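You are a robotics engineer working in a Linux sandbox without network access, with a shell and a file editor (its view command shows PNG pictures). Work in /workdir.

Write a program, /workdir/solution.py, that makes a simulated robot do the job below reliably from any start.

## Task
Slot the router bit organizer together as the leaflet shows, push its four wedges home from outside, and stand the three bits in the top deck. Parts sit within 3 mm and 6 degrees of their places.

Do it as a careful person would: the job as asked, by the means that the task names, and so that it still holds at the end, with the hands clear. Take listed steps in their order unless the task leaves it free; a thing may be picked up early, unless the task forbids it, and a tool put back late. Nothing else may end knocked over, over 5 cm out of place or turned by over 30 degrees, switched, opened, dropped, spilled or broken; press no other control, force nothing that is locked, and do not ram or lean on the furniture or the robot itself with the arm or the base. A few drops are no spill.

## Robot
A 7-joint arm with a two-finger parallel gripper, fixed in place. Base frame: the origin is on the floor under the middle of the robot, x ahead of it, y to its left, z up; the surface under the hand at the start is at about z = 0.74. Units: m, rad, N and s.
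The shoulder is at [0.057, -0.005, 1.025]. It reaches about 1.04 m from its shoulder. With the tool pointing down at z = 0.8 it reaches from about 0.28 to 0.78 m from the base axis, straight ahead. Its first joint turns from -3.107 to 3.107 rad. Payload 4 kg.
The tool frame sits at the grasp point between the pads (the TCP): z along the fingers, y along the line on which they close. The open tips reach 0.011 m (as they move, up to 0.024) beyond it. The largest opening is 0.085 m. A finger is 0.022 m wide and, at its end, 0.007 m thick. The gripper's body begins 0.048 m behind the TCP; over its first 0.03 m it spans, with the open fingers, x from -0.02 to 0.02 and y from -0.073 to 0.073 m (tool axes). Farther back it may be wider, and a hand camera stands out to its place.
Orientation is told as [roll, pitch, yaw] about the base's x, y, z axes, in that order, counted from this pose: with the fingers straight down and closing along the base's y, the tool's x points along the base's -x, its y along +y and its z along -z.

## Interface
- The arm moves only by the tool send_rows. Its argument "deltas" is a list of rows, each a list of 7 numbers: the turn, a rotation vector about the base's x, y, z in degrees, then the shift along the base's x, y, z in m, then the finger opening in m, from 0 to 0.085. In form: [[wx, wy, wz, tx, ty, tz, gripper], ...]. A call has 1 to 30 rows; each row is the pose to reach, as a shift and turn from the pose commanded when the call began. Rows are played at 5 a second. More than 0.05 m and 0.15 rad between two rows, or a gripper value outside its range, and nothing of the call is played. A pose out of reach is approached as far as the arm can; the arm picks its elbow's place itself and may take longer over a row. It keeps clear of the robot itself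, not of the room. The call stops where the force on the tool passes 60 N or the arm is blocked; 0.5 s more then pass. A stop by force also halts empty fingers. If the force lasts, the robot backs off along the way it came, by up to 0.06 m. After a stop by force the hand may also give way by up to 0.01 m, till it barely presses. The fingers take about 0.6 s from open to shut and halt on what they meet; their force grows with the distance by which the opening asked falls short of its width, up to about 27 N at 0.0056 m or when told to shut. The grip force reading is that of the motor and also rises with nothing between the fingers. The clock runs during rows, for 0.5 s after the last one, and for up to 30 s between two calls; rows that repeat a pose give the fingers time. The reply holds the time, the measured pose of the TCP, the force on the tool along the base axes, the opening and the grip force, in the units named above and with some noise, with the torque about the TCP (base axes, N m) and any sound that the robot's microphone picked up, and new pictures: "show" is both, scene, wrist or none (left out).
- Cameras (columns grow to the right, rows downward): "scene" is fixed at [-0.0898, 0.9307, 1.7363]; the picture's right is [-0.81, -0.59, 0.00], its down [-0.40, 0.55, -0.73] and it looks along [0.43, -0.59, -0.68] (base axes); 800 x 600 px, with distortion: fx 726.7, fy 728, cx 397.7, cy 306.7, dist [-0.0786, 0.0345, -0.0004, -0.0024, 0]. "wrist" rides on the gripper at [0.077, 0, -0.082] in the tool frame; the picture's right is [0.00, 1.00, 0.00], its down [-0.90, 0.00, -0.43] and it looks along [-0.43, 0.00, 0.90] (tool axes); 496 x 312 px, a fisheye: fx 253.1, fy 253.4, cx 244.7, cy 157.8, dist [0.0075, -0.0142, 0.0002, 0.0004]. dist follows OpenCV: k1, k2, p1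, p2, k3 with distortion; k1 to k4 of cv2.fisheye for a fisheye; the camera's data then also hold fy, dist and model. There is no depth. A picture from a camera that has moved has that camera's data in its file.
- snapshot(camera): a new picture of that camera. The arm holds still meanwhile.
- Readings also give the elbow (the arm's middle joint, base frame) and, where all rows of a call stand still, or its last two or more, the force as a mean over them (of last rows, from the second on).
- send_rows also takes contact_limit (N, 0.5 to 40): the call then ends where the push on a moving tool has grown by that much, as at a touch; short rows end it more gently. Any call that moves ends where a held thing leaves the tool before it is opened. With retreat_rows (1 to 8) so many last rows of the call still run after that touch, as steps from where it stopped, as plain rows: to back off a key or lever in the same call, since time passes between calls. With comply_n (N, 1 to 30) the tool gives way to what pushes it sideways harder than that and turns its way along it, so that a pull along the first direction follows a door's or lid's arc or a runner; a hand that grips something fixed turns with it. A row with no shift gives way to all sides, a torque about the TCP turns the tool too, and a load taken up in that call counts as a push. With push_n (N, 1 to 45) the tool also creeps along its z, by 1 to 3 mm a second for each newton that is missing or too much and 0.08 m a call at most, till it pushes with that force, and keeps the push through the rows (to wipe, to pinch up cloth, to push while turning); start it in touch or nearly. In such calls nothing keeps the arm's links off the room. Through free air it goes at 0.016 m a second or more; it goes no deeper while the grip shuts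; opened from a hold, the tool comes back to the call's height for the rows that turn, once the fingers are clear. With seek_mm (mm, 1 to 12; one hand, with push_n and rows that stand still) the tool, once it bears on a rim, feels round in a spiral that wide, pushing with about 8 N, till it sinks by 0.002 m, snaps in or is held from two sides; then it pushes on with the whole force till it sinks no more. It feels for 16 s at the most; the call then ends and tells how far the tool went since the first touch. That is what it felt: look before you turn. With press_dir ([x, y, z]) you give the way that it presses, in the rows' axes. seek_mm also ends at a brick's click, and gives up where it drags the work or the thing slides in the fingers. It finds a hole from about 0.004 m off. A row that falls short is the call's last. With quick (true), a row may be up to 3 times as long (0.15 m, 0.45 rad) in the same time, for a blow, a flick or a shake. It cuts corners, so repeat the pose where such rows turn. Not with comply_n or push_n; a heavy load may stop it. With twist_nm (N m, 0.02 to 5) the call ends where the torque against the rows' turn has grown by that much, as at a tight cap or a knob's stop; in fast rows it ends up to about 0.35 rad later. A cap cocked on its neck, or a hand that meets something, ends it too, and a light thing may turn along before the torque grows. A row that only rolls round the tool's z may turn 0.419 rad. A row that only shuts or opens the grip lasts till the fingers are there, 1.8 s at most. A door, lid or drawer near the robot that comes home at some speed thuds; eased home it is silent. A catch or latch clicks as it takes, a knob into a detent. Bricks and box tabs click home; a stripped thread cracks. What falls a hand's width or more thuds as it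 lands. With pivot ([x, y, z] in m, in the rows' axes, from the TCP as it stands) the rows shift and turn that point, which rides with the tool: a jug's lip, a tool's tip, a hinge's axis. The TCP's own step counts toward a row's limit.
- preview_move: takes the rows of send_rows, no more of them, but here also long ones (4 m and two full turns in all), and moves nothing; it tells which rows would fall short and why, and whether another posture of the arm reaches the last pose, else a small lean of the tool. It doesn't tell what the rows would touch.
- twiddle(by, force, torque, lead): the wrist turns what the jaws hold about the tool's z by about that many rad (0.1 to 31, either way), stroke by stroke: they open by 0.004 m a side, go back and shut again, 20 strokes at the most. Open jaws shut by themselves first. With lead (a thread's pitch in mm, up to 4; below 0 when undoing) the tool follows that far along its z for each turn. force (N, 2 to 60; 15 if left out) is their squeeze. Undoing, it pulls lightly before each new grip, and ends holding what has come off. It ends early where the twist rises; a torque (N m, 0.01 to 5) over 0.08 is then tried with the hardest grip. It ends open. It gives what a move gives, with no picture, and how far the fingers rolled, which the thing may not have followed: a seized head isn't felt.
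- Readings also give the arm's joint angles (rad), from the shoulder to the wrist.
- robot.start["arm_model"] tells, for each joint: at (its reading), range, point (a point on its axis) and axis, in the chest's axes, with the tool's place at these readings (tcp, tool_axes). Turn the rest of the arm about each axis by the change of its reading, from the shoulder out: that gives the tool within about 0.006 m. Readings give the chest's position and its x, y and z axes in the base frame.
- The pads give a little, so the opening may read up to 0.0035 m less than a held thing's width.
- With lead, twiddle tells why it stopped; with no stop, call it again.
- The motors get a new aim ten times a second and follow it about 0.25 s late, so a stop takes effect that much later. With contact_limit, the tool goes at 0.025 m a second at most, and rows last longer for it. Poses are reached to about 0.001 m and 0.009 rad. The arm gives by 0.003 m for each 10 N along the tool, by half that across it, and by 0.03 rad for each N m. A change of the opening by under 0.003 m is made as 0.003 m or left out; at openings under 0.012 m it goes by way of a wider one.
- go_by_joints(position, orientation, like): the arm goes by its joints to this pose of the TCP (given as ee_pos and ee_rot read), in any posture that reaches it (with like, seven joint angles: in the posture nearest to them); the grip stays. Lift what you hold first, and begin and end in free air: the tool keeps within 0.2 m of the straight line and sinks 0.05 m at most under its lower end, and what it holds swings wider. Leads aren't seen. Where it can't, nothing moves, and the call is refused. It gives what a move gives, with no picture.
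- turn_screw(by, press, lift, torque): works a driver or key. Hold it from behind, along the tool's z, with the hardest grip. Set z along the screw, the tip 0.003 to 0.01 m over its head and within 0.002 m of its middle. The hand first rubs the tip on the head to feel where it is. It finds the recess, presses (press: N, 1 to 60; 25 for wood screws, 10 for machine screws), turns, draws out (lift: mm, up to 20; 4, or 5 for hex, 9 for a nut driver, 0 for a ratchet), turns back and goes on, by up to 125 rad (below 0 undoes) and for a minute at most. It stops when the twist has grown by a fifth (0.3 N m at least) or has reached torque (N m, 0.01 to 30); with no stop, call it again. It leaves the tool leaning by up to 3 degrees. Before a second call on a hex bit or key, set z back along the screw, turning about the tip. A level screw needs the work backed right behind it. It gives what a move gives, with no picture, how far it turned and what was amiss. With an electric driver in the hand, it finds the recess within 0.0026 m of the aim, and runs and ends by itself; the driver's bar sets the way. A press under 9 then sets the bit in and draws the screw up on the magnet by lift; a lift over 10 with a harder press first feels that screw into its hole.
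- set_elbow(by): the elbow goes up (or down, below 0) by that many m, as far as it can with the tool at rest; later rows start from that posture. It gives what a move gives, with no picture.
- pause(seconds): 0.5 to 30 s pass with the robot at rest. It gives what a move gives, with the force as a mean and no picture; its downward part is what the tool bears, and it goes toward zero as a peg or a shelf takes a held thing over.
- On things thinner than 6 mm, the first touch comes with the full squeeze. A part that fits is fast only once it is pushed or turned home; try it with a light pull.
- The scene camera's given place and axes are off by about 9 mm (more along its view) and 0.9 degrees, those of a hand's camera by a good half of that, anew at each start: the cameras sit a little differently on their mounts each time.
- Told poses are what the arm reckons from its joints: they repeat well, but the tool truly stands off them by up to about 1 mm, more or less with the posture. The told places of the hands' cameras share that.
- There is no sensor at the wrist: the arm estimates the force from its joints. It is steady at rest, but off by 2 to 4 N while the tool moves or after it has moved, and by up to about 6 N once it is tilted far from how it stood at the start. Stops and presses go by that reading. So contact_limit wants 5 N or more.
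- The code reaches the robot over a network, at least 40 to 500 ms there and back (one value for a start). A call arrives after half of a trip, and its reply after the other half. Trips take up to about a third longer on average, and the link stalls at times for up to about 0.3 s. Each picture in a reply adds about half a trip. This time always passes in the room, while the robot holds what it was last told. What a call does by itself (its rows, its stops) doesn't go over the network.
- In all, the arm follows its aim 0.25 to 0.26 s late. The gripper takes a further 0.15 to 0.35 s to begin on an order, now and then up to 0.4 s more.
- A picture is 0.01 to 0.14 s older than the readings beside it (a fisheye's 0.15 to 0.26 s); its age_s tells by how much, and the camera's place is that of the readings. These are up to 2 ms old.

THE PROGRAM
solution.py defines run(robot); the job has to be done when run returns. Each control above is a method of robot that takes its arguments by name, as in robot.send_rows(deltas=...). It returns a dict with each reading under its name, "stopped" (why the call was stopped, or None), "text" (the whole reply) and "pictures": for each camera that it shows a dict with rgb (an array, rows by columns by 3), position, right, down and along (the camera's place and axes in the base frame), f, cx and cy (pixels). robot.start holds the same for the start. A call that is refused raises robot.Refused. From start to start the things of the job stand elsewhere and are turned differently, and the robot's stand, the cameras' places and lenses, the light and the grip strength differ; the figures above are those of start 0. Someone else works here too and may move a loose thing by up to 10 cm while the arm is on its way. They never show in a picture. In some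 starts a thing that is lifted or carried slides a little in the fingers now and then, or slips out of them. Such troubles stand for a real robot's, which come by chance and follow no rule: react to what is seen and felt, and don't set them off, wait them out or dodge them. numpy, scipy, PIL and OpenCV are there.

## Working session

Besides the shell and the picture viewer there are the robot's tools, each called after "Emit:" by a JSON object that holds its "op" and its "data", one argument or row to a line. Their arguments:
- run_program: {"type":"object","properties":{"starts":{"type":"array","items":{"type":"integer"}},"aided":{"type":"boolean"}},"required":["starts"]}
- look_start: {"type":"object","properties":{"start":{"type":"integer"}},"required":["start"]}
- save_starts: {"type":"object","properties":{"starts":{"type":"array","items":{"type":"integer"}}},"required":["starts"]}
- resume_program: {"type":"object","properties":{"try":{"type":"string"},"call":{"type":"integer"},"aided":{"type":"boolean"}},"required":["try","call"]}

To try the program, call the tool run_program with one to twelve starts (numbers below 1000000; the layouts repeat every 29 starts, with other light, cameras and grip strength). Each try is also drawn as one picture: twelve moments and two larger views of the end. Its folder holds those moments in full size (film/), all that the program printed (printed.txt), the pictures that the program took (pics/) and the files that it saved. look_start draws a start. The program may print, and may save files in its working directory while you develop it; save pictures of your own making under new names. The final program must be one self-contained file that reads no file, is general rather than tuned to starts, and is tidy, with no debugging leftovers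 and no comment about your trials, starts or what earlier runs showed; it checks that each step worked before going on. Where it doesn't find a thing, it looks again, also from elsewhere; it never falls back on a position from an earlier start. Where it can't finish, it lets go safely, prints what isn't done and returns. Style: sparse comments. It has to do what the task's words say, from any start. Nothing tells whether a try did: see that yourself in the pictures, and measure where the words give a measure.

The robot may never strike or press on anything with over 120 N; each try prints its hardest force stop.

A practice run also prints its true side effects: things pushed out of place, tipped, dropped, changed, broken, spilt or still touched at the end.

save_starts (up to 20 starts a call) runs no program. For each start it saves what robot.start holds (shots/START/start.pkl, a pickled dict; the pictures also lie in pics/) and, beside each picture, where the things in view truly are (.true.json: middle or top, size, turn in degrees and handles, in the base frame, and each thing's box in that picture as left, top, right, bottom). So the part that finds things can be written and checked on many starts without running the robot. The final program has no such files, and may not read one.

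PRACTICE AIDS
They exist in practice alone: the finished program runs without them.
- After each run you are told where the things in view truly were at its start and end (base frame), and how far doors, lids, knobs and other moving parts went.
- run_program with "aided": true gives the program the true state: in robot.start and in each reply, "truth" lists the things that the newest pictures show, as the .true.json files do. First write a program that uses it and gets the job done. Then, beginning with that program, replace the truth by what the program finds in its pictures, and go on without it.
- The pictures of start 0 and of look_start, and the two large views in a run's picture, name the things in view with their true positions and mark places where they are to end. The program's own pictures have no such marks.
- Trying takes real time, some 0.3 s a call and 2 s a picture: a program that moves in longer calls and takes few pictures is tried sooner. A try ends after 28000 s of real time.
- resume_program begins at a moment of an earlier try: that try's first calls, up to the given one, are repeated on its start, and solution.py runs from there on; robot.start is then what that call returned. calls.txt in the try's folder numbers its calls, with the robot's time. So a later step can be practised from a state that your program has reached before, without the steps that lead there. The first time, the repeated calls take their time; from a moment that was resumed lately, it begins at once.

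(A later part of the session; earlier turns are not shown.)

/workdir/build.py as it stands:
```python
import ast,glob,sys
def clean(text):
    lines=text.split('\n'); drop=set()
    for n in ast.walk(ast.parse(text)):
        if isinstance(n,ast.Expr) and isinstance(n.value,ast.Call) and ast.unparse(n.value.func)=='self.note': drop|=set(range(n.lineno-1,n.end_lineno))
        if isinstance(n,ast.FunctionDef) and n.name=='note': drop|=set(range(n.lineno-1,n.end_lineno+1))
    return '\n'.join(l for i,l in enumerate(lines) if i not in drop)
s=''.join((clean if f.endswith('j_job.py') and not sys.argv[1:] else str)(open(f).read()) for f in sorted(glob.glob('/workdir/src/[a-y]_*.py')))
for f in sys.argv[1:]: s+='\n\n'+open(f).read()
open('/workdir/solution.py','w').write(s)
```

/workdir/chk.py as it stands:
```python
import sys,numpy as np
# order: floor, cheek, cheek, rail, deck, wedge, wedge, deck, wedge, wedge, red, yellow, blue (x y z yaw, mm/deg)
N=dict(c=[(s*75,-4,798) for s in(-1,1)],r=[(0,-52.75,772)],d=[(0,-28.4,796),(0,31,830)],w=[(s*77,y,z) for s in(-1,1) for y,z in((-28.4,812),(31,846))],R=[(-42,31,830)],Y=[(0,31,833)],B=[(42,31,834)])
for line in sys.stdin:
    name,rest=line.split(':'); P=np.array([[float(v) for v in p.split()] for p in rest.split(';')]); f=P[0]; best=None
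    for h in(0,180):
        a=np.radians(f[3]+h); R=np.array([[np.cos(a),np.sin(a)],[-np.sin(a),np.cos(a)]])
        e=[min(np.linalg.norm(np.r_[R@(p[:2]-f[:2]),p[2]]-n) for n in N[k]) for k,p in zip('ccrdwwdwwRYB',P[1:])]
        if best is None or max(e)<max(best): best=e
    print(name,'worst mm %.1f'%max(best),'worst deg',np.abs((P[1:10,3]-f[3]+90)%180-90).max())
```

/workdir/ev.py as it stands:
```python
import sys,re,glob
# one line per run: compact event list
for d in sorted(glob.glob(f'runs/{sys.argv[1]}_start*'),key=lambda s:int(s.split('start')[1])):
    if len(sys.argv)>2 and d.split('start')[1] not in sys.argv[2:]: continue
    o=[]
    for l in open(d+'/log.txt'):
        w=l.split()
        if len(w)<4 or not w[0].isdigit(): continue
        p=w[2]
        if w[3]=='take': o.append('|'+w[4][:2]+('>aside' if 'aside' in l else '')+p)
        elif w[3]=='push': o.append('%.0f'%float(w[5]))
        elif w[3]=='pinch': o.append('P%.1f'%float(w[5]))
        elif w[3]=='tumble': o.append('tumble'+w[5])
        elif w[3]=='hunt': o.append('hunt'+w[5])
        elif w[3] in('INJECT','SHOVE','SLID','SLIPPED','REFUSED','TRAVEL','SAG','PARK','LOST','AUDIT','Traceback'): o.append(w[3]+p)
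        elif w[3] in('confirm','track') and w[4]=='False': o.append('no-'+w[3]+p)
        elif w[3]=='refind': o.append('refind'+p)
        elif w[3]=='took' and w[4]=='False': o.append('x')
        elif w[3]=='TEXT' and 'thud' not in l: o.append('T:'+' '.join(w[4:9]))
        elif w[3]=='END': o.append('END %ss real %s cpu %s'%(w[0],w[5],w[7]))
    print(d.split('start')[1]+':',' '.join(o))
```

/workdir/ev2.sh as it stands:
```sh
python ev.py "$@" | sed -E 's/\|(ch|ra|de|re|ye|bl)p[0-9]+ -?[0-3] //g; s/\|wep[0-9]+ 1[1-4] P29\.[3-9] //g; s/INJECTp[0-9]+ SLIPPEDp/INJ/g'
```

```bash
cd /workdir && grep -n "AUDIT" -A14 runs/041_start152/log.txt | grep -v "trk s\|track" | cut -c1-130 | head -16; echo; sed -n '175,329p' runs/039_start152/log.txt | grep -v "trk s\|track\|inhand\|conf s\|confirm True\|jump\|FILL" | cut -c1-150
```

```text
59:944 c464 p18 AUDIT
60-952 c467 p18   jump [ 1.38  0.62  0.01  1.11  0.25  1.48 -1.81]
61-968 c474 p20   jump [ 0.95  0.62 -0.01  1.11 -0.25  1.47  1.81]
64-970 c476 p21    conf s [0.78 0.9  0.8  0.  ] F 0
65-970 c476 p21   confirm True [0.21 0.61 0.36] z 807.9
66-970 c476 p21    adopt red bit astray 0.63 short 0.18 F 0
67-970 c476 p21    conf s [0.25 0.23 0.8  0.  ] F 0
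68-970 c476 p21   confirm False [0. 0. 0.] z 807.4
69-987 c483 p23   jump [ 1.42  0.65  0.02  1.05  0.25  1.5  -1.79]
72-989 c485 p24   refind yellow bit True [257. 515. 843.] [-0.    0.99  0.16]
73-989 c485 p24    conf s [0.76 0.83 0.8  0.  ] F 0
--
123:1098 c533 p40 AUDIT
124-1116 c540 p42   jump [ 1.38  0.62  0.02  1.11  0.24  1.48 -1.81]
127-1118 c542 p43    conf s [0.78 0.91 0.8  0.  ] F 0
128-1118 c542 p43   confirm True [ 0.1   0.53 -0.03] z 807.7

352 c170 p62    pinch opening 29.6 F [-2.5 -0.1  1.7]
356 c172 p62    adopt lower wedge of the right cheek astray 1.39 short -0.4 F [ 0.2 -0.3 -0.4]
356 c172 p62  take wedge [445. 420. 751.] cost 1.1 lean 9 open 30/24 seat [17.5  0.  30.7] -> lower wedge of the left cheek
366 c177 p63  took False opening 85.2
366 c177 p63  take wedge [549. 465. 749.] cost 1.2 lean 2 open 30/24 seat [17.5  0.  30. ] -> lower wedge of the left cheek
381 c187 p67    gripped d [-0.01  0.29  1.02 -0.08 -0.01  0.14] s 0.48 F 0
383 c188 p67  took True opening 11.6
389 c190 p68    miss astray 19.72 short 38.95 F 0
392 c192 p69    miss astray 1.38 short 30.0 F 0
395 c193 p69    push short 12.13 off [-12.13   0.07   0.31] rot [ 0.04 -0.28  0.03] F [-0.8  0.1  0.3]
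395 c194 p70    miss astray 0.24 short 13.29 F 0
428 c207 p71    pinch opening 29.6 F [ 0.  -0.4  0.2]
432 c209 p71    adopt lower wedge of the left cheek astray 0.24 short -0.4 F [-0.9  0.3 -0.5]
432 c209 p71  take wedge [779. 261. 750.] cost 5.8 lean 16 open 36/30 seat [13.  -6.2 37.1] -> aside
449 c219 p75    gripped d [ 0.04  0.08  0.3   0.11 -0.15 -0.04] s 0.71 F 0
451 c220 p75  took True opening 18.0
464 c226 p76  take wedge [616. -44. 752.] cost 0.2 lean 0 open 30/24 seat [17.5  0.  27. ] -> top wedge of the left cheek
487 c239 p80    gripped d [ 0.16  0.06  1.41 -0.09 -0.02  0.15] s 0.38 F 0
489 c240 p80  took True opening 11.6
492 c241 p80   STOP stopped in row 12: the held thing left the tool; the commanded pose is now the measured on F [-0.7 -0.4 -0.1]
492 c241 p80   TEXT heard: thud
492 c241 p80    SLIPPED F [-0.7 -0.4 -0.1]
514 c252 p83   refind wedge True [625. 161. 746.] [0.01 1.   0.01]
514 c252 p83  take wedge [625. 161. 746.] cost 16.1 lean 1 open 38/32 seat [13. 21. 10.] -> aside
536 c262 p87    gripped d [-0.45 -0.05 -0.08 -0.01  0.06 -0.11] s 0.56 F 0
538 c263 p87  took True opening 20.0
552 c269 p88  take wedge [617. -36. 746.] cost 11.7 lean 45 open 36/30 seat [13.  21.6 32.6] -> aside
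576 c282 p92    gripped d [-0.22  0.35  0.78 -0.11  0.03  0.05] s 0.7 F 0
578 c283 p92  took True opening 18.0
600 c292 p93  take wedge [617. -35. 751.] cost 0.6 lean 0 open 30/24 seat [17.5  0.  27. ] -> top wedge of the left cheek
616 c302 p97    gripped d [ 0.22  0.47 -0.31 -0.07  0.31 -0.1 ] s 0.56 F 0
618 c303 p97  took True opening 11.6
636 c309 p98    miss astray 19.79 short 37.23 F 0
638 c311 p99    miss astray 2.24 short 29.19 F 0
641 c312 p99   STOP stopped in row 9: the force on the tool changed by as much as was asked; the commanded pos F [ 1.  -1.1 -0.6]
641 c312 p99    push short 16.54 off [-16.54   0.13   2.38] rot [-0.14  0.13 -0.22] F [ 1.  -1.1 -0.6]
641 c313 p100    miss astray 1.65 short 19.0 F 0
679 c327 p101    pinch opening 29.6 F [-0.3  0.6 -1.1]
682 c329 p101    adopt top wedge of the left cheek astray 1.65 short -0.4 F [-1.   0.1 -1. ]
682 c329 p101  take wedge [443. 421. 751.] cost 25.5 lean 40 open 30/24 seat [-20.3   0.  -11.6] -> aside
690 c331 p102  took False opening 85.2
690 c331 p102  take wedge [444. 419. 750.] cost 28.9 lean 43 open 30/24 seat [ -5.4   0.  -13.4] -> aside
695 c333 p103  took False opening 85.2
695 c333 p103  take wedge [444. 420. 751.] cost 0.6 lean 9 open 30/24 seat [17.5  0.  27. ] -> top wedge of the right cheek
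713 c339 p104  took False opening 85.2
713 c339 p104  take wedge [444. 420. 751.] cost 0.5 lean 2 open 30/24 seat [17.5  0.  27. ] -> top wedge of the right cheek
728 c349 p108    gripped d [-0.08 -0.05  0.48 -0.12 -0.01  0.25] s 0.52 F 0
730 c350 p108  took True opening 11.6
735 c352 p109    miss astray 19.61 short 37.84 F 0
738 c354 p110    miss astray 0.93 short 30.01 F 0
741 c355 p110    push short 11.67 off [11.67 -0.03  0.23] rot [-0.13  0.2   0.33] F [ 0.1 -0.4 -1.1]
741 c356 p111    miss astray 0.26 short 11.79 F 0
765 c366 p112    pinch opening 29.6 F [-0.6 -1.2  0.7]
769 c368 p112    adopt top wedge of the right cheek astray 0.26 short -0.4 F [ 0.  -0.7 -1.3]
```

```bash
cd /workdir && cp -r src src_v23 && python build.py hook.py
```

```text
(no output)
```

Emit:
{"op": "run_program", "data": {
  "starts": [154,155,156,157,158,159,160,161,162,163,164,165]
}}

```text
start 154: the program ran to its end; ended at 794 s after 427 calls; force stops 0; side effects: none; picture: runs/042_start154/film.png
truly, at the start (base frame, m): organizer floor middle [0.503, 0.236, 0.748], turned -85.0 degrees; stepped cheek middle [0.541, 0.395, 0.798], turned -90.0 degrees; stepped cheek middle [0.541, 0.455, 0.798], turned -90.0 degrees; notched rail middle [0.536, 0.601, 0.758], turned -92.0 degrees; drilled deck middle [0.385, -0.266, 0.746], turned -78.0 degrees; locking wedge middle [0.752, -0.098, 0.75], turned 135.0 degrees; locking wedge middle [0.566, 0.039, 0.752], turned -175.0 degrees; drilled deck middle [0.555, -0.174, 0.746], turned 115.0 degrees; locking wedge middle [0.755, -0.168, 0.75], turned 169.0 degrees; locking wedge middle [0.399, 0.075, 0.75], turned 104.0 degrees; red router bit middle [0.578, 0.079, 0.764], turned 82.0 degrees; yellow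 router bit middle [0.676, 0.157, 0.765], turned 77.0 degrees; blue router bit middle [0.649, 0.087, 0.766], turned -70.0 degrees
truly, at the end (base frame, m): organizer floor middle [0.502, 0.237, 0.748], turned -85.0 degrees; stepped cheek middle [0.493, 0.311, 0.798], turned -85.0 degrees; stepped cheek middle [0.505, 0.161, 0.798], turned -85.0 degrees; notched rail middle [0.45, 0.232, 0.772], turned -85.0 degrees; drilled deck middle [0.534, 0.239, 0.83], turned -85.0 degrees; locking wedge middle [0.468, 0.311, 0.812], turned 95.0 degrees; locking wedge middle [0.481, 0.157, 0.812], turned -85.0 degrees; drilled deck middle [0.475, 0.234, 0.796], turned 95.0 degrees; locking wedge middle [0.539, 0.162, 0.846], turned -85.0 degrees; locking wedge middle [0.528, 0.316, 0.846], turned 95.0 degrees; red router bit middle [0.53, 0.281, 0.83], turned 102.0 degrees; yellow router bit middle [0.534, 0.239, 0.833], turned 82.0 degrees; blue router bit middle [0.537, 0.197, 0.834], turned -66.0 degrees; leaflet middle [0.871, 0.153, 0.873], turned -86.0 degrees
The organizer is built and the bits stand in it.

start 155: the program ran to its end; ended at 850 s after 384 calls; force stops 0; side effects: none; picture: runs/042_start155/film.png
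truly, at the start (base frame, m): organizer floor middle [0.337, 0.5, 0.748], turned 35.0 degrees; stepped cheek middle [0.174, 0.662, 0.798], turned -45.0 degrees; stepped cheek middle [0.132, 0.705, 0.798], turned -45.0 degrees; notched rail middle [0.147, 0.81, 0.758], turned -136.0 degrees; drilled deck middle [0.469, 0.159, 0.746], turned -37.0 degrees; locking wedge middle [0.483, 0.407, 0.752], turned 10.0 degrees; locking wedge middle [0.742, 0.216, 0.75], turned -171.0 degrees; drilled deck middle [0.5, 0.257, 0.746], turned -46.0 degrees; locking wedge middle [0.27, 0.326, 0.75], turned 23.0 degrees; locking wedge middle [0.599, 0.295, 0.75], turned 137.0 degrees; red router bit middle [0.651, 0.22, 0.762], turned 163.0 degrees; yellow router bit middle [0.656, 0.288, 0.765], turned -52.0 degrees; blue router bit middle [0.555, 0.512, 0.766], turned -160.0 degrees
truly, at the end (base frame, m): organizer floor middle [0.338, 0.498, 0.748], turned 36.0 degrees; stepped cheek middle [0.279, 0.452, 0.798], turned 35.0 degrees; stepped cheek middle [0.401, 0.539, 0.798], turned 36.0 degrees; notched rail middle [0.369, 0.455, 0.772], turned -144.0 degrees; drilled deck middle [0.32, 0.524, 0.83], turned 36.0 degrees; locking wedge middle [0.418, 0.521, 0.812], turned 36.0 degrees; locking wedge middle [0.291, 0.43, 0.812], turned -144.0 degrees; drilled deck middle [0.355, 0.475, 0.796], turned 36.0 degrees; locking wedge middle [0.383, 0.569, 0.846], turned 36.0 degrees; locking wedge middle [0.257, 0.478, 0.846], turned -146.0 degrees; red router bit middle [0.286, 0.5, 0.83], turned -146.0 degrees; yellow router bit middle [0.32, 0.524, 0.833], turned -16.0 degrees; blue router bit middle [0.355, 0.548, 0.834], turned -139.0 degrees
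The organizer is built and the bits stand in it.

start 156: the program ran to its end; ended at 782 s after 379 calls; force stops 0; side effects: none; picture: runs/042_start156/film.png
truly, at the start (base frame, m): organizer floor middle [0.499, 0.072, 0.748], turned 113.0 degrees; stepped cheek middle [0.491, 0.345, 0.798], turned -90.0 degrees; stepped cheek middle [0.491, 0.405, 0.798], turned -90.0 degrees; notched rail middle [0.456, 0.5, 0.758], turned 168.0 degrees; drilled deck middle [0.348, -0.32, 0.746], turned 100.0 degrees; locking wedge middle [0.568, -0.112, 0.75], turned -131.0 degrees; locking wedge middle [0.567, -0.401, 0.75], turned 1.0 degrees; drilled deck middle [0.441, -0.187, 0.746], turned -98.0 degrees; locking wedge middle [0.335, 0.088, 0.75], turned -84.0 degrees; locking wedge middle [0.797, -0.178, 0.75], turned -14.0 degrees; red router bit middle [0.513, -0.361, 0.762], turned 10.0 degrees; yellow router bit middle [0.512, -0.228, 0.765], turned 116.0 degrees; blue router bit middle [0.522, -0.119, 0.766], turned -128.0 degrees
truly, at the end (base frame, m): organizer floor middle [0.499, 0.072, 0.748], turned 113.0 degrees; stepped cheek middle [0.467, 0.14, 0.798], turned -67.0 degrees; stepped cheek middle [0.525, 0.002, 0.798], turned -67.0 degrees; notched rail middle [0.451, 0.052, 0.772], turned 113.0 degrees; drilled deck middle [0.528, 0.084, 0.83], turned 113.0 degrees; locking wedge middle [0.498, 0.156, 0.846], turned 113.0 degrees; locking wedge middle [0.443, 0.134, 0.812], turned 113.0 degrees; drilled deck middle [0.473, 0.062, 0.796], turned -67.0 degrees; locking wedge middle [0.504, -0.01, 0.812], turned -67.0 degrees; locking wedge middle [0.558, 0.013, 0.846], turned -67.0 degrees; red router bit middle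 [0.512, 0.123, 0.83], turned 64.0 degrees; yellow router bit middle [0.528, 0.084, 0.833], turned 153.0 degrees; blue router bit middle [0.545, 0.045, 0.834], turned -105.0 degrees; leaflet middle [0.8, 0.128, 0.873], turned -92.0 degrees
The organizer is built and the bits stand in it.

start 157: the program ran to its end; ended at 602 s after 336 calls; force stops 0; side effects: none; picture: runs/042_start157/film.png
truly, at the start (base frame, m): organizer floor middle [0.535, 0.133, 0.748], turned -8.0 degrees; stepped cheek middle [0.491, 0.295, 0.798], turned -90.0 degrees; stepped cheek middle [0.491, 0.355, 0.798], turned -90.0 degrees; notched rail middle [0.417, 0.521, 0.758], turned 168.0 degrees; drilled deck middle [0.539, -0.424, 0.746], turned 104.0 degrees; locking wedge middle [0.339, -0.157, 0.75], turned -66.0 degrees; locking wedge middle [0.474, -0.043, 0.752], turned -171.0 degrees; drilled deck middle [0.411, -0.323, 0.746], turned -95.0 degrees; locking wedge middle [0.47, -0.137, 0.75], turned 78.0 degrees; locking wedge middle [0.506, -0.252, 0.75], turned -33.0 degrees; red router bit middle [0.515, -0.145, 0.762], turned -109.0 degrees; yellow router bit middle [0.571, -0.211, 0.765], turned -148.0 degrees; blue router bit middle [0.64, -0.114, 0.766], turned 161.0 degrees
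truly, at the end (base frame, m): organizer floor middle [0.532, 0.133, 0.748], turned -8.0 degrees; stepped cheek middle [0.457, 0.141, 0.798], turned -8.0 degrees; stepped cheek middle [0.606, 0.119, 0.799], turned -8.0 degrees; notched rail middle [0.525, 0.082, 0.772], turned 172.0 degrees; drilled deck middle [0.528, 0.106, 0.796], turned 172.0 degrees; locking wedge middle [0.46, 0.176, 0.846], turned 172.0 degrees; locking wedge middle [0.451, 0.117, 0.812], turned 172.0 degrees; drilled deck middle [0.537, 0.164, 0.83], turned -8.0 degrees; locking wedge middle [0.613, 0.153, 0.846], turned -8.0 degrees; locking wedge middle [0.605, 0.095, 0.812], turned -8.0 degrees; red router bit middle [0.496, 0.171, 0.83], turned -72.0 degrees; yellow router bit middle [0.538, 0.164, 0.833], turned -112.0 degrees; blue router bit middle [0.579, 0.159, 0.834], turned -178.0 degrees; leaflet middle [0.817, 0.098, 0.873], turned -87.0 degrees
The organizer is built and the bits stand in it.

start 158: the program ran to its end; ended at 696 s after 345 calls; force stops 0; side effects: none; picture: runs/042_start158/film.png
truly, at the start (base frame, m): organizer floor middle [0.496, 0.107, 0.748], turned 9.0 degrees; stepped cheek middle [0.441, 0.295, 0.798], turned -90.0 degrees; stepped cheek middle [0.441, 0.355, 0.798], turned -90.0 degrees; notched rail middle [0.544, 0.54, 0.758], turned -162.0 degrees; drilled deck middle [0.31, -0.101, 0.746], turned -77.0 degrees; locking wedge middle [0.477, -0.04, 0.752], turned -76.0 degrees; locking wedge middle [0.664, -0.289, 0.75], turned 111.0 degrees; drilled deck middle [0.365, -0.4, 0.746], turned 28.0 degrees; locking wedge middle [0.67, -0.338, 0.75], turned 177.0 degrees; locking wedge middle [0.549, -0.114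, 0.751], turned 38.0 degrees; red router bit middle [0.322, -0.289, 0.762], turned 111.0 degrees; yellow router bit middle [0.51, -0.24, 0.765], turned -152.0 degrees; blue router bit middle [0.564, -0.064, 0.766], turned 54.0 degrees; leaflet middle [0.759, 0.03, 0.873], turned -87.0 degrees
truly, at the end (base frame, m): organizer floor middle [0.497, 0.105, 0.748], turned 9.0 degrees; stepped cheek middle [0.423, 0.088, 0.799], turned 9.0 degrees; stepped cheek middle [0.571, 0.113, 0.798], turned 10.0 degrees; notched rail middle [0.505, 0.053, 0.772], turned 9.0 degrees; drilled deck middle [0.492, 0.135, 0.83], turned 9.0 degrees; locking wedge middle [0.415, 0.122, 0.846], turned -171.0 degrees; locking wedge middle [0.578, 0.089, 0.812], turned 9.0 degrees; drilled deck middle [0.501, 0.077, 0.796], turned 10.0 degrees; locking wedge middle [0.424, 0.064, 0.812], turned -170.0 degrees; locking wedge middle [0.568, 0.148, 0.846], turned 9.0 degrees; red router bit middle [0.451, 0.128, 0.83], turned -179.0 degrees; yellow router bit middle [0.493, 0.135, 0.833], turned -112.0 degrees; blue router bit middle [0.534, 0.142, 0.834], turned 79.0 degrees; leaflet middle [0.759, 0.03, 0.873], turned -87.0 degrees
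The organizer is built and the bits stand in it.

start 159: the program ran to its end; ended at 867 s after 456 calls; force stops 0; side effects: none; picture: runs/042_start159/film.png
truly, at the start (base frame, m): organizer floor middle [0.285, 0.464, 0.748], turned 169.0 degrees; stepped cheek middle [0.174, 0.591, 0.798], turned -45.0 degrees; stepped cheek middle [0.132, 0.634, 0.798], turned -45.0 degrees; notched rail middle [-0.01, 0.658, 0.758], turned 39.0 degrees; drilled deck middle [0.5, 0.078, 0.746], turned 137.0 degrees; locking wedge middle [0.75, 0.202, 0.75], turned -71.0 degrees; locking wedge middle [0.441, 0.341, 0.752], turned 139.0 degrees; drilled deck middle [0.561, 0.199, 0.746], turned -35.0 degrees; locking wedge middle [0.478, 0.389, 0.752], turned 163.0 degrees; locking wedge middle [0.667, 0.208, 0.75], turned -152.0 degrees; red router bit middle [0.77, 0.277, 0.762], turned -136.0 degrees; yellow router bit middle [0.394, 0.271, 0.767], turned -91.0 degrees; blue router bit middle [0.384, 0.327, 0.768], turned 111.0 degrees
truly, at the end (base frame, m): organizer floor middle [0.285, 0.463, 0.748], turned 169.0 degrees; stepped cheek middle [0.211, 0.474, 0.798], turned -11.0 degrees; stepped cheek middle [0.359, 0.446, 0.798], turned -11.0 degrees; notched rail middle [0.275, 0.412, 0.772], turned -11.0 degrees; drilled deck middle [0.291, 0.494, 0.83], turned 169.0 degrees; locking wedge middle [0.367, 0.48, 0.846], turned -11.0 degrees; locking wedge middle [0.215, 0.509, 0.846], turned 169.0 degrees; drilled deck middle [0.28, 0.436, 0.796], turned -11.0 degrees; locking wedge middle [0.204, 0.45, 0.812], turned 169.0 degrees; locking wedge middle [0.357, 0.422, 0.812], turned -11.0 degrees; red router bit middle [0.251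, 0.501, 0.83], turned -117.0 degrees; yellow router bit middle [0.292, 0.494, 0.833], turned -72.0 degrees; blue router bit middle [0.333, 0.486, 0.834], turned 130.0 degrees; leaflet middle [0.61, 0.611, 0.873], turned -49.0 degrees
The organizer is built and the bits stand in it.

start 160: the program ran to its end; ended at 760 s after 416 calls; force stops 0; side effects: none; picture: runs/042_start160/film.png
truly, at the start (base frame, m): organizer floor middle [0.365, 0.411, 0.748], turned 164.0 degrees; stepped cheek middle [0.21, 0.485, 0.798], turned -45.0 degrees; stepped cheek middle [0.167, 0.528, 0.798], turned -45.0 degrees; notched rail middle [0.064, 0.691, 0.758], turned -136.0 degrees; drilled deck middle [0.483, 0.016, 0.746], turned -51.0 degrees; locking wedge middle [0.79, 0.064, 0.75], turned 179.0 degrees; locking wedge middle [0.571, 0.318, 0.75], turned -5.0 degrees; drilled deck middle [0.622, 0.114, 0.746], turned -62.0 degrees; locking wedge middle [0.249, 0.246, 0.75], turned 76.0 degrees; locking wedge middle [0.313, 0.222, 0.751], turned 20.0 degrees; red router bit middle [0.768, 0.24, 0.762], turned -71.0 degrees; yellow router bit middle [0.483, 0.237, 0.767], turned 180.0 degrees; blue router bit middle [0.546, 0.159, 0.751], turned 127.0 degrees
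truly, at the end (base frame, m): organizer floor middle [0.365, 0.41, 0.748], turned 165.0 degrees; stepped cheek middle [0.291, 0.427, 0.798], turned -16.0 degrees; stepped cheek middle [0.436, 0.387, 0.798], turned -16.0 degrees; notched rail middle [0.351, 0.36, 0.772], turned 165.0 degrees; drilled deck middle [0.373, 0.44, 0.83], turned -15.0 degrees; locking wedge middle [0.283, 0.404, 0.812], turned 165.0 degrees; locking wedge middle [0.432, 0.363, 0.812], turned -16.0 degrees; drilled deck middle [0.357, 0.383, 0.796], turned -16.0 degrees; locking wedge middle [0.299, 0.461, 0.846], turned 164.0 degrees; locking wedge middle [0.448, 0.42, 0.846], turned -15.0 degrees; red router bit middle [0.333, 0.452, 0.83], turned -72.0 degrees; yellow router bit middle [0.374, 0.441, 0.833], turned -151.0 degrees; blue router bit middle [0.414, 0.429, 0.834], turned -97.0 degrees; leaflet middle [0.625, 0.535, 0.873], turned -37.0 degrees
The organizer is built and the bits stand in it.

start 161: the program ran to its end; ended at 703 s after 369 calls; force stops 0; side effects: none; picture: runs/042_start161/film.png
truly, at the start (base frame, m): organizer floor middle [0.421, -0.009, 0.748], turned -113.0 degrees; stepped cheek middle [0.441, 0.195, 0.798], turned -90.0 degrees; stepped cheek middle [0.441, 0.255, 0.798], turned -90.0 degrees; notched rail middle [0.44, 0.339, 0.758], turned -13.0 degrees; drilled deck middle [0.303, -0.353, 0.746], turned 97.0 degrees; locking wedge middle [0.568, -0.052, 0.75], turned 94.0 degrees; locking wedge middle [0.529, -0.228, 0.75], turned 21.0 degrees; drilled deck middle [0.422, -0.388, 0.746], turned -90.0 degrees; locking wedge middle [0.506, -0.341, 0.75], turned 76.0 degrees; locking wedge middle [0.579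, -0.474, 0.75], turned -58.0 degrees; red router bit middle [0.417, -0.183, 0.764], turned -178.0 degrees; yellow router bit middle [0.74, -0.335, 0.765], turned 157.0 degrees; blue router bit middle [0.471, -0.183, 0.768], turned 144.0 degrees
truly, at the end (base frame, m): organizer floor middle [0.421, -0.009, 0.748], turned -113.0 degrees; stepped cheek middle [0.387, -0.077, 0.798], turned -113.0 degrees; stepped cheek middle [0.447, 0.061, 0.798], turned -113.0 degrees; notched rail middle [0.372, 0.012, 0.772], turned -113.0 degrees; drilled deck middle [0.449, -0.021, 0.83], turned 67.0 degrees; locking wedge middle [0.364, -0.069, 0.812], turned -114.0 degrees; locking wedge middle [0.427, 0.074, 0.812], turned 67.0 degrees; drilled deck middle [0.395, 0.002, 0.796], turned -114.0 degrees; locking wedge middle [0.48, 0.05, 0.846], turned 67.0 degrees; locking wedge middle [0.419, -0.092, 0.846], turned -113.0 degrees; red router bit middle [0.466, 0.016, 0.83], turned -156.0 degrees; yellow router bit middle [0.45, -0.022, 0.833], turned -151.0 degrees; blue router bit middle [0.433, -0.06, 0.834], turned 150.0 degrees; leaflet middle [0.759, -0.023, 0.873], turned -76.0 degrees
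The organizer is built and the bits stand in it.

start 162: the program ran to its end; ended at 968 s after 463 calls; force stops 0; side effects: none; picture: runs/042_start162/film.png
truly, at the start (base frame, m): organizer floor middle [0.343, 0.507, 0.748], turned -47.0 degrees; stepped cheek middle [0.21, 0.627, 0.798], turned -45.0 degrees; stepped cheek middle [0.167, 0.669, 0.798], turned -45.0 degrees; notched rail middle [0.002, 0.722, 0.758], turned -72.0 degrees; drilled deck middle [0.535, 0.105, 0.746], turned -50.0 degrees; locking wedge middle [0.431, 0.576, 0.75], turned -37.0 degrees; locking wedge middle [0.42, 0.36, 0.752], turned 104.0 degrees; drilled deck middle [0.551, 0.208, 0.746], turned -43.0 degrees; locking wedge middle [0.566, 0.292, 0.75], turned 6.0 degrees; locking wedge middle [0.767, 0.421, 0.75], turned 134.0 degrees; red router bit middle [0.761, 0.176, 0.762], turned 27.0 degrees; yellow router bit middle [0.808, 0.364, 0.765], turned 38.0 degrees; blue router bit middle [0.677, 0.277, 0.766], turned 65.0 degrees
truly, at the end (base frame, m): organizer floor middle [0.343, 0.507, 0.748], turned -47.0 degrees; stepped cheek middle [0.29, 0.56, 0.798], turned -47.0 degrees; stepped cheek middle [0.392, 0.45, 0.798], turned -47.0 degrees; notched rail middle [0.305, 0.472, 0.772], turned -47.0 degrees; drilled deck middle [0.366, 0.528, 0.83], turned -47.0 degrees; locking wedge middle [0.419, 0.471, 0.846], turned -47.0 degrees; locking wedge middle [0.27, 0.545, 0.812], turned 133.0 degrees; drilled deck middle [0.323, 0.488, 0.796], turned -47.0 degrees; locking wedge middle [0.376, 0.431, 0.812], turned -47.0 degrees; locking wedge middle [0.314, 0.585, 0.846], turned 133.0 degrees; red router bit middle [0.338, 0.56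, 0.83], turned 85.0 degrees; yellow router bit middle [0.367, 0.529, 0.833], turned -22.0 degrees; blue router bit middle [0.395, 0.498, 0.834], turned 93.0 degrees
The organizer is built and the bits stand in it.

start 163: the program ran to its end; ended at 606 s after 339 calls; force stops 0; side effects: none; picture: runs/042_start163/film.png
truly, at the start (base frame, m): organizer floor middle [0.404, 0.045, 0.748], turned -89.0 degrees; stepped cheek middle [0.441, 0.195, 0.798], turned -90.0 degrees; stepped cheek middle [0.441, 0.255, 0.798], turned -90.0 degrees; notched rail middle [0.477, 0.307, 0.758], turned -175.0 degrees; drilled deck middle [0.361, -0.388, 0.746], turned 20.0 degrees; locking wedge middle [0.542, -0.172, 0.752], turned 130.0 degrees; locking wedge middle [0.476, -0.288, 0.75], turned -128.0 degrees; drilled deck middle [0.518, -0.483, 0.746], turned 90.0 degrees; locking wedge middle [0.345, -0.284, 0.75], turned 172.0 degrees; locking wedge middle [0.484, -0.137, 0.752], turned 6.0 degrees; red router bit middle [0.63, -0.436, 0.762], turned 26.0 degrees; yellow router bit middle [0.366, -0.15, 0.767], turned 16.0 degrees; blue router bit middle [0.688, -0.369, 0.766], turned -162.0 degrees; leaflet middle [0.731, -0.054, 0.873], turned -90.0 degrees
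truly, at the end (base frame, m): organizer floor middle [0.405, 0.045, 0.748], turned -89.0 degrees; stepped cheek middle [0.4, 0.12, 0.798], turned -89.0 degrees; stepped cheek middle [0.403, -0.03, 0.798], turned -89.0 degrees; notched rail middle [0.353, 0.044, 0.772], turned -89.0 degrees; drilled deck middle [0.377, 0.044, 0.796], turned 91.0 degrees; locking wedge middle [0.376, 0.122, 0.812], turned 91.0 degrees; locking wedge middle [0.379, -0.033, 0.812], turned -89.0 degrees; drilled deck middle [0.437, 0.045, 0.83], turned 91.0 degrees; locking wedge middle [0.438, -0.032, 0.846], turned -89.0 degrees; locking wedge middle [0.435, 0.123, 0.846], turned 93.0 degrees; red router bit middle [0.436, 0.087, 0.83], turned 72.0 degrees; yellow router bit middle [0.436, 0.045, 0.833], turned 47.0 degrees; blue router bit middle [0.438, 0.003, 0.834], turned -71.0 degrees; leaflet middle [0.731, -0.054, 0.873], turned -90.0 degrees
The organizer is built and the bits stand in it.

start 164: the program ran to its end; ended at 637 s after 344 calls; force stops 0; side effects: none; picture: runs/042_start164/film.png
truly, at the start (base frame, m): organizer floor middle [0.286, 0.402, 0.748], turned -129.0 degrees; stepped cheek middle [0.174, 0.591, 0.798], turned -45.0 degrees; stepped cheek middle [0.132, 0.634, 0.798], turned -45.0 degrees; notched rail middle [0.084, 0.752, 0.758], turned -114.0 degrees; drilled deck middle [0.431, 0.137, 0.746], turned -52.0 degrees; locking wedge middle [0.501, 0.316, 0.751], turned 133.0 degrees; locking wedge middle [0.537, 0.153, 0.75], turned -91.0 degrees; drilled deck middle [0.689, 0.159, 0.746], turned 31.0 degrees; locking wedge middle [0.552, 0.239, 0.75], turned -43.0 degrees; locking wedge middle [0.493, 0.378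, 0.752], turned -32.0 degrees; red router bit middle [0.415, 0.538, 0.762], turned 119.0 degrees; yellow router bit middle [0.489, 0.24, 0.765], turned -18.0 degrees; blue router bit middle [0.585, 0.052, 0.766], turned -145.0 degrees; leaflet middle [0.618, 0.609, 0.873], turned -38.0 degrees
truly, at the end (base frame, m): organizer floor middle [0.289, 0.401, 0.748], turned -130.0 degrees; stepped cheek middle [0.244, 0.341, 0.798], turned 50.0 degrees; stepped cheek middle [0.34, 0.457, 0.798], turned 50.0 degrees; notched rail middle [0.329, 0.368, 0.772], turned 50.0 degrees; drilled deck middle [0.265, 0.421, 0.83], turned 50.0 degrees; locking wedge middle [0.261, 0.323, 0.812], turned -130.0 degrees; locking wedge middle [0.216, 0.362, 0.846], turned -130.0 degrees; drilled deck middle [0.311, 0.383, 0.796], turned 50.0 degrees; locking wedge middle [0.36, 0.443, 0.812], turned 50.0 degrees; locking wedge middle [0.315, 0.481, 0.846], turned 50.0 degrees; red router bit middle [0.239, 0.39, 0.83], turned 125.0 degrees; yellow router bit middle [0.265, 0.421, 0.833], turned 16.0 degrees; blue router bit middle [0.292, 0.453, 0.834], turned -95.0 degrees; leaflet middle [0.618, 0.609, 0.873], turned -38.0 degrees
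The organizer is built and the bits stand in it.

start 165: the program ran to its end; ended at 719 s after 362 calls; force stops 0; side effects: none; picture: runs/042_start165/film.png
truly, at the start (base frame, m): organizer floor middle [0.33, 0.5, 0.748], turned 136.0 degrees; stepped cheek middle [0.174, 0.591, 0.798], turned -45.0 degrees; stepped cheek middle [0.132, 0.634, 0.798], turned -45.0 degrees; notched rail middle [0.072, 0.797, 0.758], turned -92.0 degrees; drilled deck middle [0.433, 0.122, 0.746], turned -43.0 degrees; locking wedge middle [0.67, 0.372, 0.75], turned 94.0 degrees; locking wedge middle [0.237, 0.299, 0.75], turned -28.0 degrees; drilled deck middle [0.51, 0.27, 0.747], turned 166.0 degrees; locking wedge middle [0.721, 0.318, 0.75], turned -87.0 degrees; locking wedge middle [0.61, 0.076, 0.75], turned 18.0 degrees; red router bit middle [0.706, 0.468, 0.762], turned -162.0 degrees; yellow router bit middle [0.657, 0.207, 0.765], turned 114.0 degrees; blue router bit middle [0.558, 0.125, 0.766], turned 49.0 degrees
truly, at the end (base frame, m): organizer floor middle [0.33, 0.498, 0.748], turned 136.0 degrees; stepped cheek middle [0.273, 0.547, 0.798], turned -44.0 degrees; stepped cheek middle [0.382, 0.443, 0.798], turned -44.0 degrees; notched rail middle [0.294, 0.46, 0.772], turned -44.0 degrees; drilled deck middle [0.352, 0.52, 0.83], turned -44.0 degrees; locking wedge middle [0.296, 0.574, 0.846], turned 136.0 degrees; locking wedge middle [0.367, 0.424, 0.812], turned -44.0 degrees; drilled deck middle [0.311, 0.478, 0.796], turned 136.0 degrees; locking wedge middle [0.408, 0.467, 0.846], turned -44.0 degrees; locking wedge middle [0.254, 0.532, 0.812], turned 137.0 degrees; red router bit middle [0.322, 0.55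, 0.83], turned -116.0 degrees; yellow router bit middle [0.352, 0.52, 0.833], turned 161.0 degrees; blue router bit middle [0.382, 0.491, 0.834], turned 95.0 degrees; leaflet middle [0.534, 0.666, 0.873], turned -39.0 degrees
The organizer is built and the bits stand in it.
```

```bash
cd /workdir && sh ev2.sh 042 | sed -E 's/ real.*//'; python chk.py <<'E'
154: 502 237 748 -85;493 311 798 -85;505 161 798 -85;450 232 772 -85;534 239 830 -85;468 311 812 95;481 157 812 -85;475 234 796 95;539 162 846 -85;528 316 846 95;530 281 830 0;534 239 833 0;537 197 834 0
155: 338 498 748 36;279 452 798 35;401 539 798 36;369 455 772 -144;320 524 830 36;418 521 812 36;291 430 812 -144;355 475 796 36;383 569 846 36;257 478 846 -146;286 500 830 0;320 524 833 0;355 548 834 0
156: 499 72 748 113;467 140 798 -67;525 2 798 -67;451 52 772 113;528 84 830 113;498 156 846 113;443 134 812 113;473 62 796 -67;504 -10 812 -67;558 13 846 -67;512 123 830 0;528 84 833 0;545 45 834 0
157: 532 133 748 -8;457 141 798 -8;606 119 799 -8;525 82 772 172;528 106 796 172;460 176 846 172;451 117 812 172;537 164 830 -8;613 153 846 -8;605 95 812 -8;496 171 830 0;538 164 833 0;579 159 834 0
158: 497 105 748 9;423 88 799 9;571 113 798 10;505 53 772 9;492 135 830 9;415 122 846 -171;578 89 812 9;501 77 796 10;424 64 812 -170;568 148 846 9;451 128 830 0;493 135 833 0;534 142 834 0
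159: 285 463 748 169;211 474 798 -11;359 446 798 -11;275 412 772 -11;291 494 830 169;367 480 846 -11;215 509 846 169;280 436 796 -11;204 450 812 169;357 422 812 -11;251 501 830 0;292 494 833 0;333 486 834 0
160: 365 410 748 165;291 427 798 -16;436 387 798 -16;351 360 772 165;373 440 830 -15;283 404 812 165;432 363 812 -16;357 383 796 -16;299 461 846 164;448 420 846 -15;333 452 830 0;374 441 833 0;414 429 834 0
161: 421 -9 748 -113;387 -77 798 -113;447 61 798 -113;372 12 772 -113;449 -21 830 67;364 -69 812 -114;427 74 812 67;395 2 796 -114;480 50 846 67;419 -92 846 -113;466 16 830 0;450 -22 833 0;433 -60 834 0
162: 343 507 748 -47;290 560 798 -47;392 450 798 -47;305 472 772 -47;366 528 830 -47;419 471 846 -47;270 545 812 133;323 488 796 -47;376 431 812 -47;314 585 846 133;338 560 830 0;367 529 833 0;395 498 834 0
163: 405 45 748 -89;400 120 798 -89;403 -30 798 -89;353 44 772 -89;377 44 796 91;376 122 812 91;379 -33 812 -89;437 45 830 91;438 -32 846 -89;435 123 846 93;436 87 830 0;436 45 833 0;438 3 834 0
164: 289 401 748 -130;244 341 798 50;340 457 798 50;329 368 772 50;265 421 830 50;261 323 812 -130;216 362 846 -130;311 383 796 50;360 443 812 50;315 481 846 50;239 390 830 0;265 421 833 0;292 453 834 0
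165: 330 498 748 136;273 547 798 -44;382 443 798 -44;294 460 772 -44;352 520 830 -44;296 574 846 136;367 424 812 -44;311 478 796 136;408 467 846 -44;254 532 812 137;322 550 830 0;352 520 833 0;382 491 834 0
E
```

```text
154: |chp18 SLIPPEDp22 hunt0.24 hunt0.73 refindp28 |ch>asidep28 |ch>asidep33 REFUSEDp33 |wep82 SAGp87 12 P29.4 AUDITp133 END 794s
155: |ra>asidep27 |wep83 no-confirmp86 no-confirmp86 x |wep86 no-confirmp87 refindp90 x AUDITp125 END 850s
156: SLIDp34 |dep36 SLIPPEDp40 hunt0.8 refindp43 |wep61 SAGp66 12 P29.7 |wep77 SAGp82 12 P29.7 AUDITp120 END 782s
157: |dep45 22 -1 |wep78 15 P29.7 AUDITp113 END 602s
158: |chp9 12 1 |wep78 x AUDITp115 END 696s
159: |dep36 SLIDp41 SLIPPEDp41 hunt0.43 hunt0.59 refindp47 |de>asidep47 no-confirmp49 no-confirmp49 hunt0.38 hunt0.56 refindp55 x |de>asidep55 hunt0.54 refindp63 |dep63 x |dep73 SLIDp78 0 |we>asidep106 SLIPPEDp110 refindp113 |blp130 SLIPPEDp134 refindp137 AUDITp155 END 866s
160: |bl>asidep104 no-confirmp105 refindp108 x |bl>asidep108 |bl>asidep113 |bl>asidep118 SLIDp123 AUDITp132 END 760s
161: |rap27 SLIDp32 -3 |wep54 no-confirmp56 no-confirmp56 refindp59 x |we>asidep83 x |we>asidep84 no-confirmp85 no-confirmp85 refindp88 x AUDITp123 END 703s
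162: SLIDp34 |we>asidep70 |we>asidep83 |yep114 30 30 1 no-confirmp123 refindp126 |ye>asidep126 |ye>asidep131 AUDITp145 END 968s
163: AUDITp113 END 606s
164: |chp9 9 1 AUDITp113 END 637s
165: |rap27 SLIDp32 -1 |we>asidep78 AUDITp118 END 719s
154 worst mm 1.9 worst deg 0.0
155 worst mm 1.6 worst deg 2.0
156 worst mm 2.2 worst deg 0.0
157 worst mm 1.9 worst deg 0.0
158 worst mm 1.9 worst deg 1.0
159 worst mm 2.4 worst deg 0.0
160 worst mm 1.5 worst deg 1.0
161 worst mm 2.3 worst deg 1.0
162 worst mm 1.6 worst deg 0.0
163 worst mm 1.4 worst deg 2.0
164 worst mm 1.5 worst deg 0.0
165 worst mm 1.3 worst deg 1.0
```

```bash
cd /workdir && grep -n "REFUSED" -B3 -A4 runs/042_start154/log.txt | cut -c1-260; awk '/ p114 /,/ p127 /' runs/042_start162/log.txt | grep -v "trk s\|track\|jump" | cut -c1-160; python rv.py 042_start162 "[116,117,118,119,120,121,122,123]" 4 0.9
```

```text
63-196 c94 p33    inhand d [ 0.28 -0.    0.2   0.   -0.04  0.  ] s [0.76 0.76] F 0
64-203 c98 p33 FILL 4 ['right cheek']
65-203 c98 p33  take cheek [420. 617. 747.] cost 10.6 lean 45 open 72/72 seat [17.5 31.5 73.5] -> aside
66:209 c100 p33 REFUSED go_by_joints it found no way there; nothing moved
67-212 c102 p34    conf s [0.64 0.81 0.8  0.  ] F 0
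68-212 c102 p34   confirm True [-0.49  2.3   1.55 -0.28 -0.26 -0.1 ] z 739.8
69-220 c105 p34   jump [ 1.55  0.58  0.01  1.45  0.85  1.24 -1.9 ]
70-223 c107 p35    conf s [0.67 0.81 0.8  0.  ] F 0
708 c349 p114    conf s [0.78 0.95 0.8  0.  ] F 0
708 c349 p114   confirm True [0.24 0.85 0.82] z 808.0
708 c349 p114 FILL 23 ['red bit', 'yellow bit']
708 c349 p114    adopt red bit astray 0.88 short 0.82 F 0
708 c349 p114 FILL 24 ['yellow bit']
708 c349 p114  take yellow bit [808. 364. 765.] cost 4.0 lean 25 open 37/31 seat [-8.  -4.6 57.2] -> yellow bit
714 c351 p115    conf s [0.68 0.85 0.93 0.  ] F 0
714 c351 p115   confirm True [-0.88  2.43 -0.1 ] z 740.1
716 c353 p116    conf s [0.78 0.85 0.86 0.  ] F 0
716 c353 p116   confirm True [-0.19 -0.41  0.53] z 740.6
723 c357 p117    conf s [0.69 0.77 0.8  0.  ] F 0
723 c357 p117   confirm True [-0.72 -0.41  0.73] z 741.4
726 c359 p118    gripped d [-1.19 -0.15  1.77 -0.   -0.4  -0.01] s 0.74 F 0
728 c360 p118  took True opening 18.7
733 c362 p119    inhand d [0.22 0.   0.48 0.   0.01 0.  ] s [0.85 0.85] F 0
733 c362 p119    miss astray 0.73 short 60.34 F 0
737 c364 p120    inhand d [0.14 0.   0.26 0.   0.15 0.  ] s [0.85 0.85] F 0
737 c364 p120    miss astray 0.28 short 31.85 F 0
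740 c365 p120   STOP stopped in row 7: the force on the tool changed by as much as was asked; the commanded pos F [-0.8  1.7  0. ]
740 c365 p120    push short 30.06 off [-0.87  1.21 30.06] rot [-0.07 -0.49  0.  ] F [-0.8  1.7  0. ]
748 c367 p120   STOP stopped in row 7: the force on the tool changed by as much as was asked; the commanded pos F [-0.1  4.1  0.2]
748 c367 p120    push short 29.51 off [-1.64  2.2  29.51] rot [ 0.13 -0.64  0.05] F [-0.1  4.1  0.2]
758 c369 p120    push short 1.09 off [-1.56  2.28  1.09] rot [-0.02 -0.59  0.  ] F [-0.1  3.5  6.3]
758 c370 p121    inhand d [-0.62  0.   -0.73  0.   -0.1   0.  ] s [0.52 0.52] F 0
758 c370 p121    miss astray 2.88 short 1.12 F 0
766 c375 p123    conf s [0.36 0.38 0.8  0.  ] F 0
766 c375 p123   confirm False [0. 0. 0.] z 807.2
793 c387 p126   refind yellow bit True [365. 522. 844.] [-0.    1.    0.08]
793 c387 p126 FILL 25 ['yellow bit']
793 c387 p126  take yellow bit [365. 522. 844.] cost 12.4 lean 4 open 37/31 seat [ 0.  18.3 28. ] -> aside
816 c389 p127    conf s [0.7  0.93 0.7  0.  ] F 0
```

View /workdir/v/a.jpg

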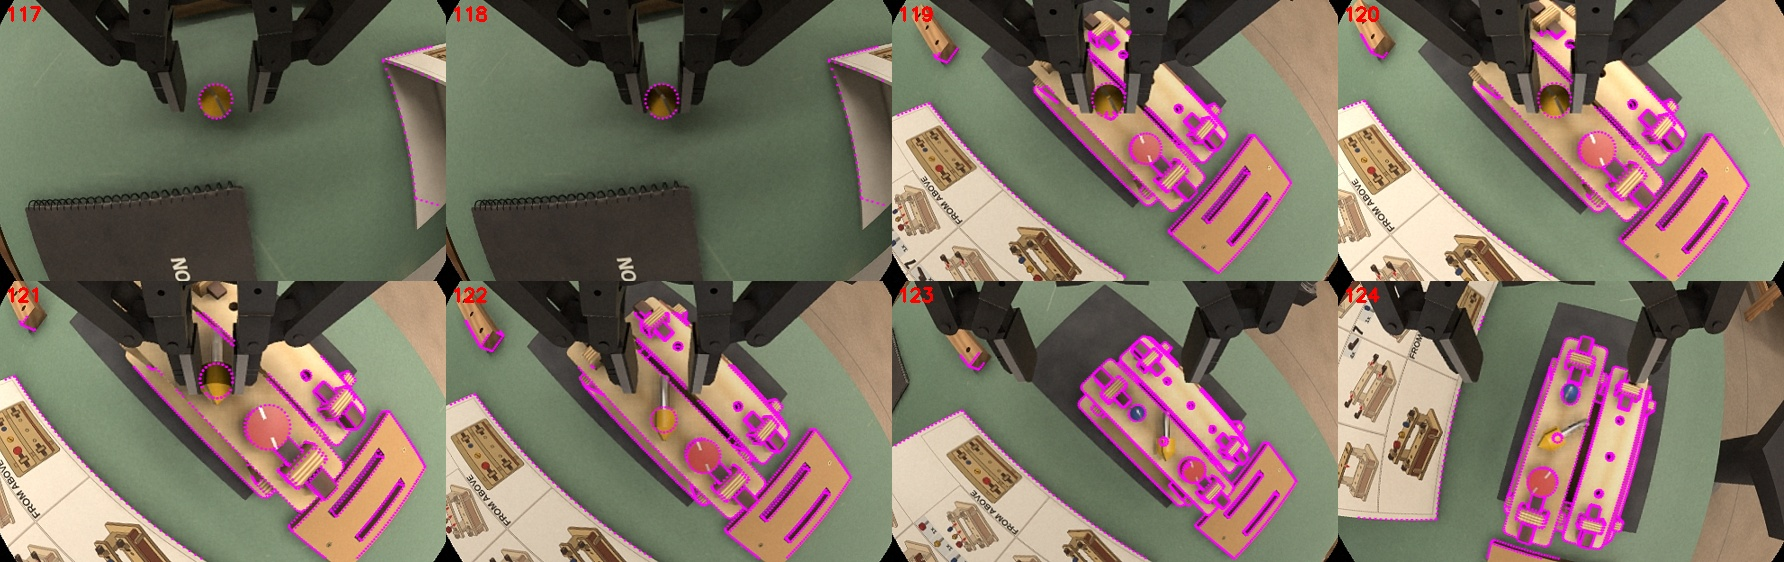

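```bash
cd /workdir && cat inject.py && python build.py hook.py inject.py
```

```text
_I = dict(rng=None, armed=False, left=5, p=0.3)
def _arm_drop(j, *a, **k):
    if _I['rng'] is None: _I['rng'] = np.random.default_rng(int(j.robot.start['pictures']['scene']['rgb'].sum()))
    _I['armed'] = bool(j.held) and _I['left'] > 0 and _I['rng'].random() < _I['p']
_wrap(Job, 'travel', _arm_drop)
_plain = _Robot.__getattr__
def _faulty(self, n):
    f = _plain(self, n)
    def g(**k):
        if n == 'send_rows' and _I['armed']:
            _I['armed'] = False; _I['left'] -= 1
            rows = k['deltas']; cut = int(_I['rng'].integers(0, max(1, len(rows) - 3)))
            rows = rows[:cut] + [r[:6] + [0.06] for r in rows[cut:cut + 4]]
            _say('  INJECT', cut, len(k['deltas']))
            r = dict(f(deltas=rows)); r['stopped'] = 'the held thing left the tool'
            return r
        return f(**k)
    return g
_Robot.__getattr__ = _faulty
```

```bash
cd /workdir && sed -i "s/left=5, p=0.3/left=6, p=0.1/; s/_I\['rng'\].random() < _I\['p'\]/_I['rng'].random() < (0.5 if j.held.kind in BITS else 0.2 if j.held.kind == 'wedge' else _I['p'])/" inject.py && python build.py hook.py inject.py && head -5 inject.py
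```

```text
_I = dict(rng=None, armed=False, left=6, p=0.1)
def _arm_drop(j, *a, **k):
    if _I['rng'] is None: _I['rng'] = np.random.default_rng(int(j.robot.start['pictures']['scene']['rgb'].sum()))
    _I['armed'] = bool(j.held) and _I['left'] > 0 and _I['rng'].random() < (0.5 if j.held.kind in BITS else 0.2 if j.held.kind == 'wedge' else _I['p'])
_wrap(Job, 'travel', _arm_drop)
```

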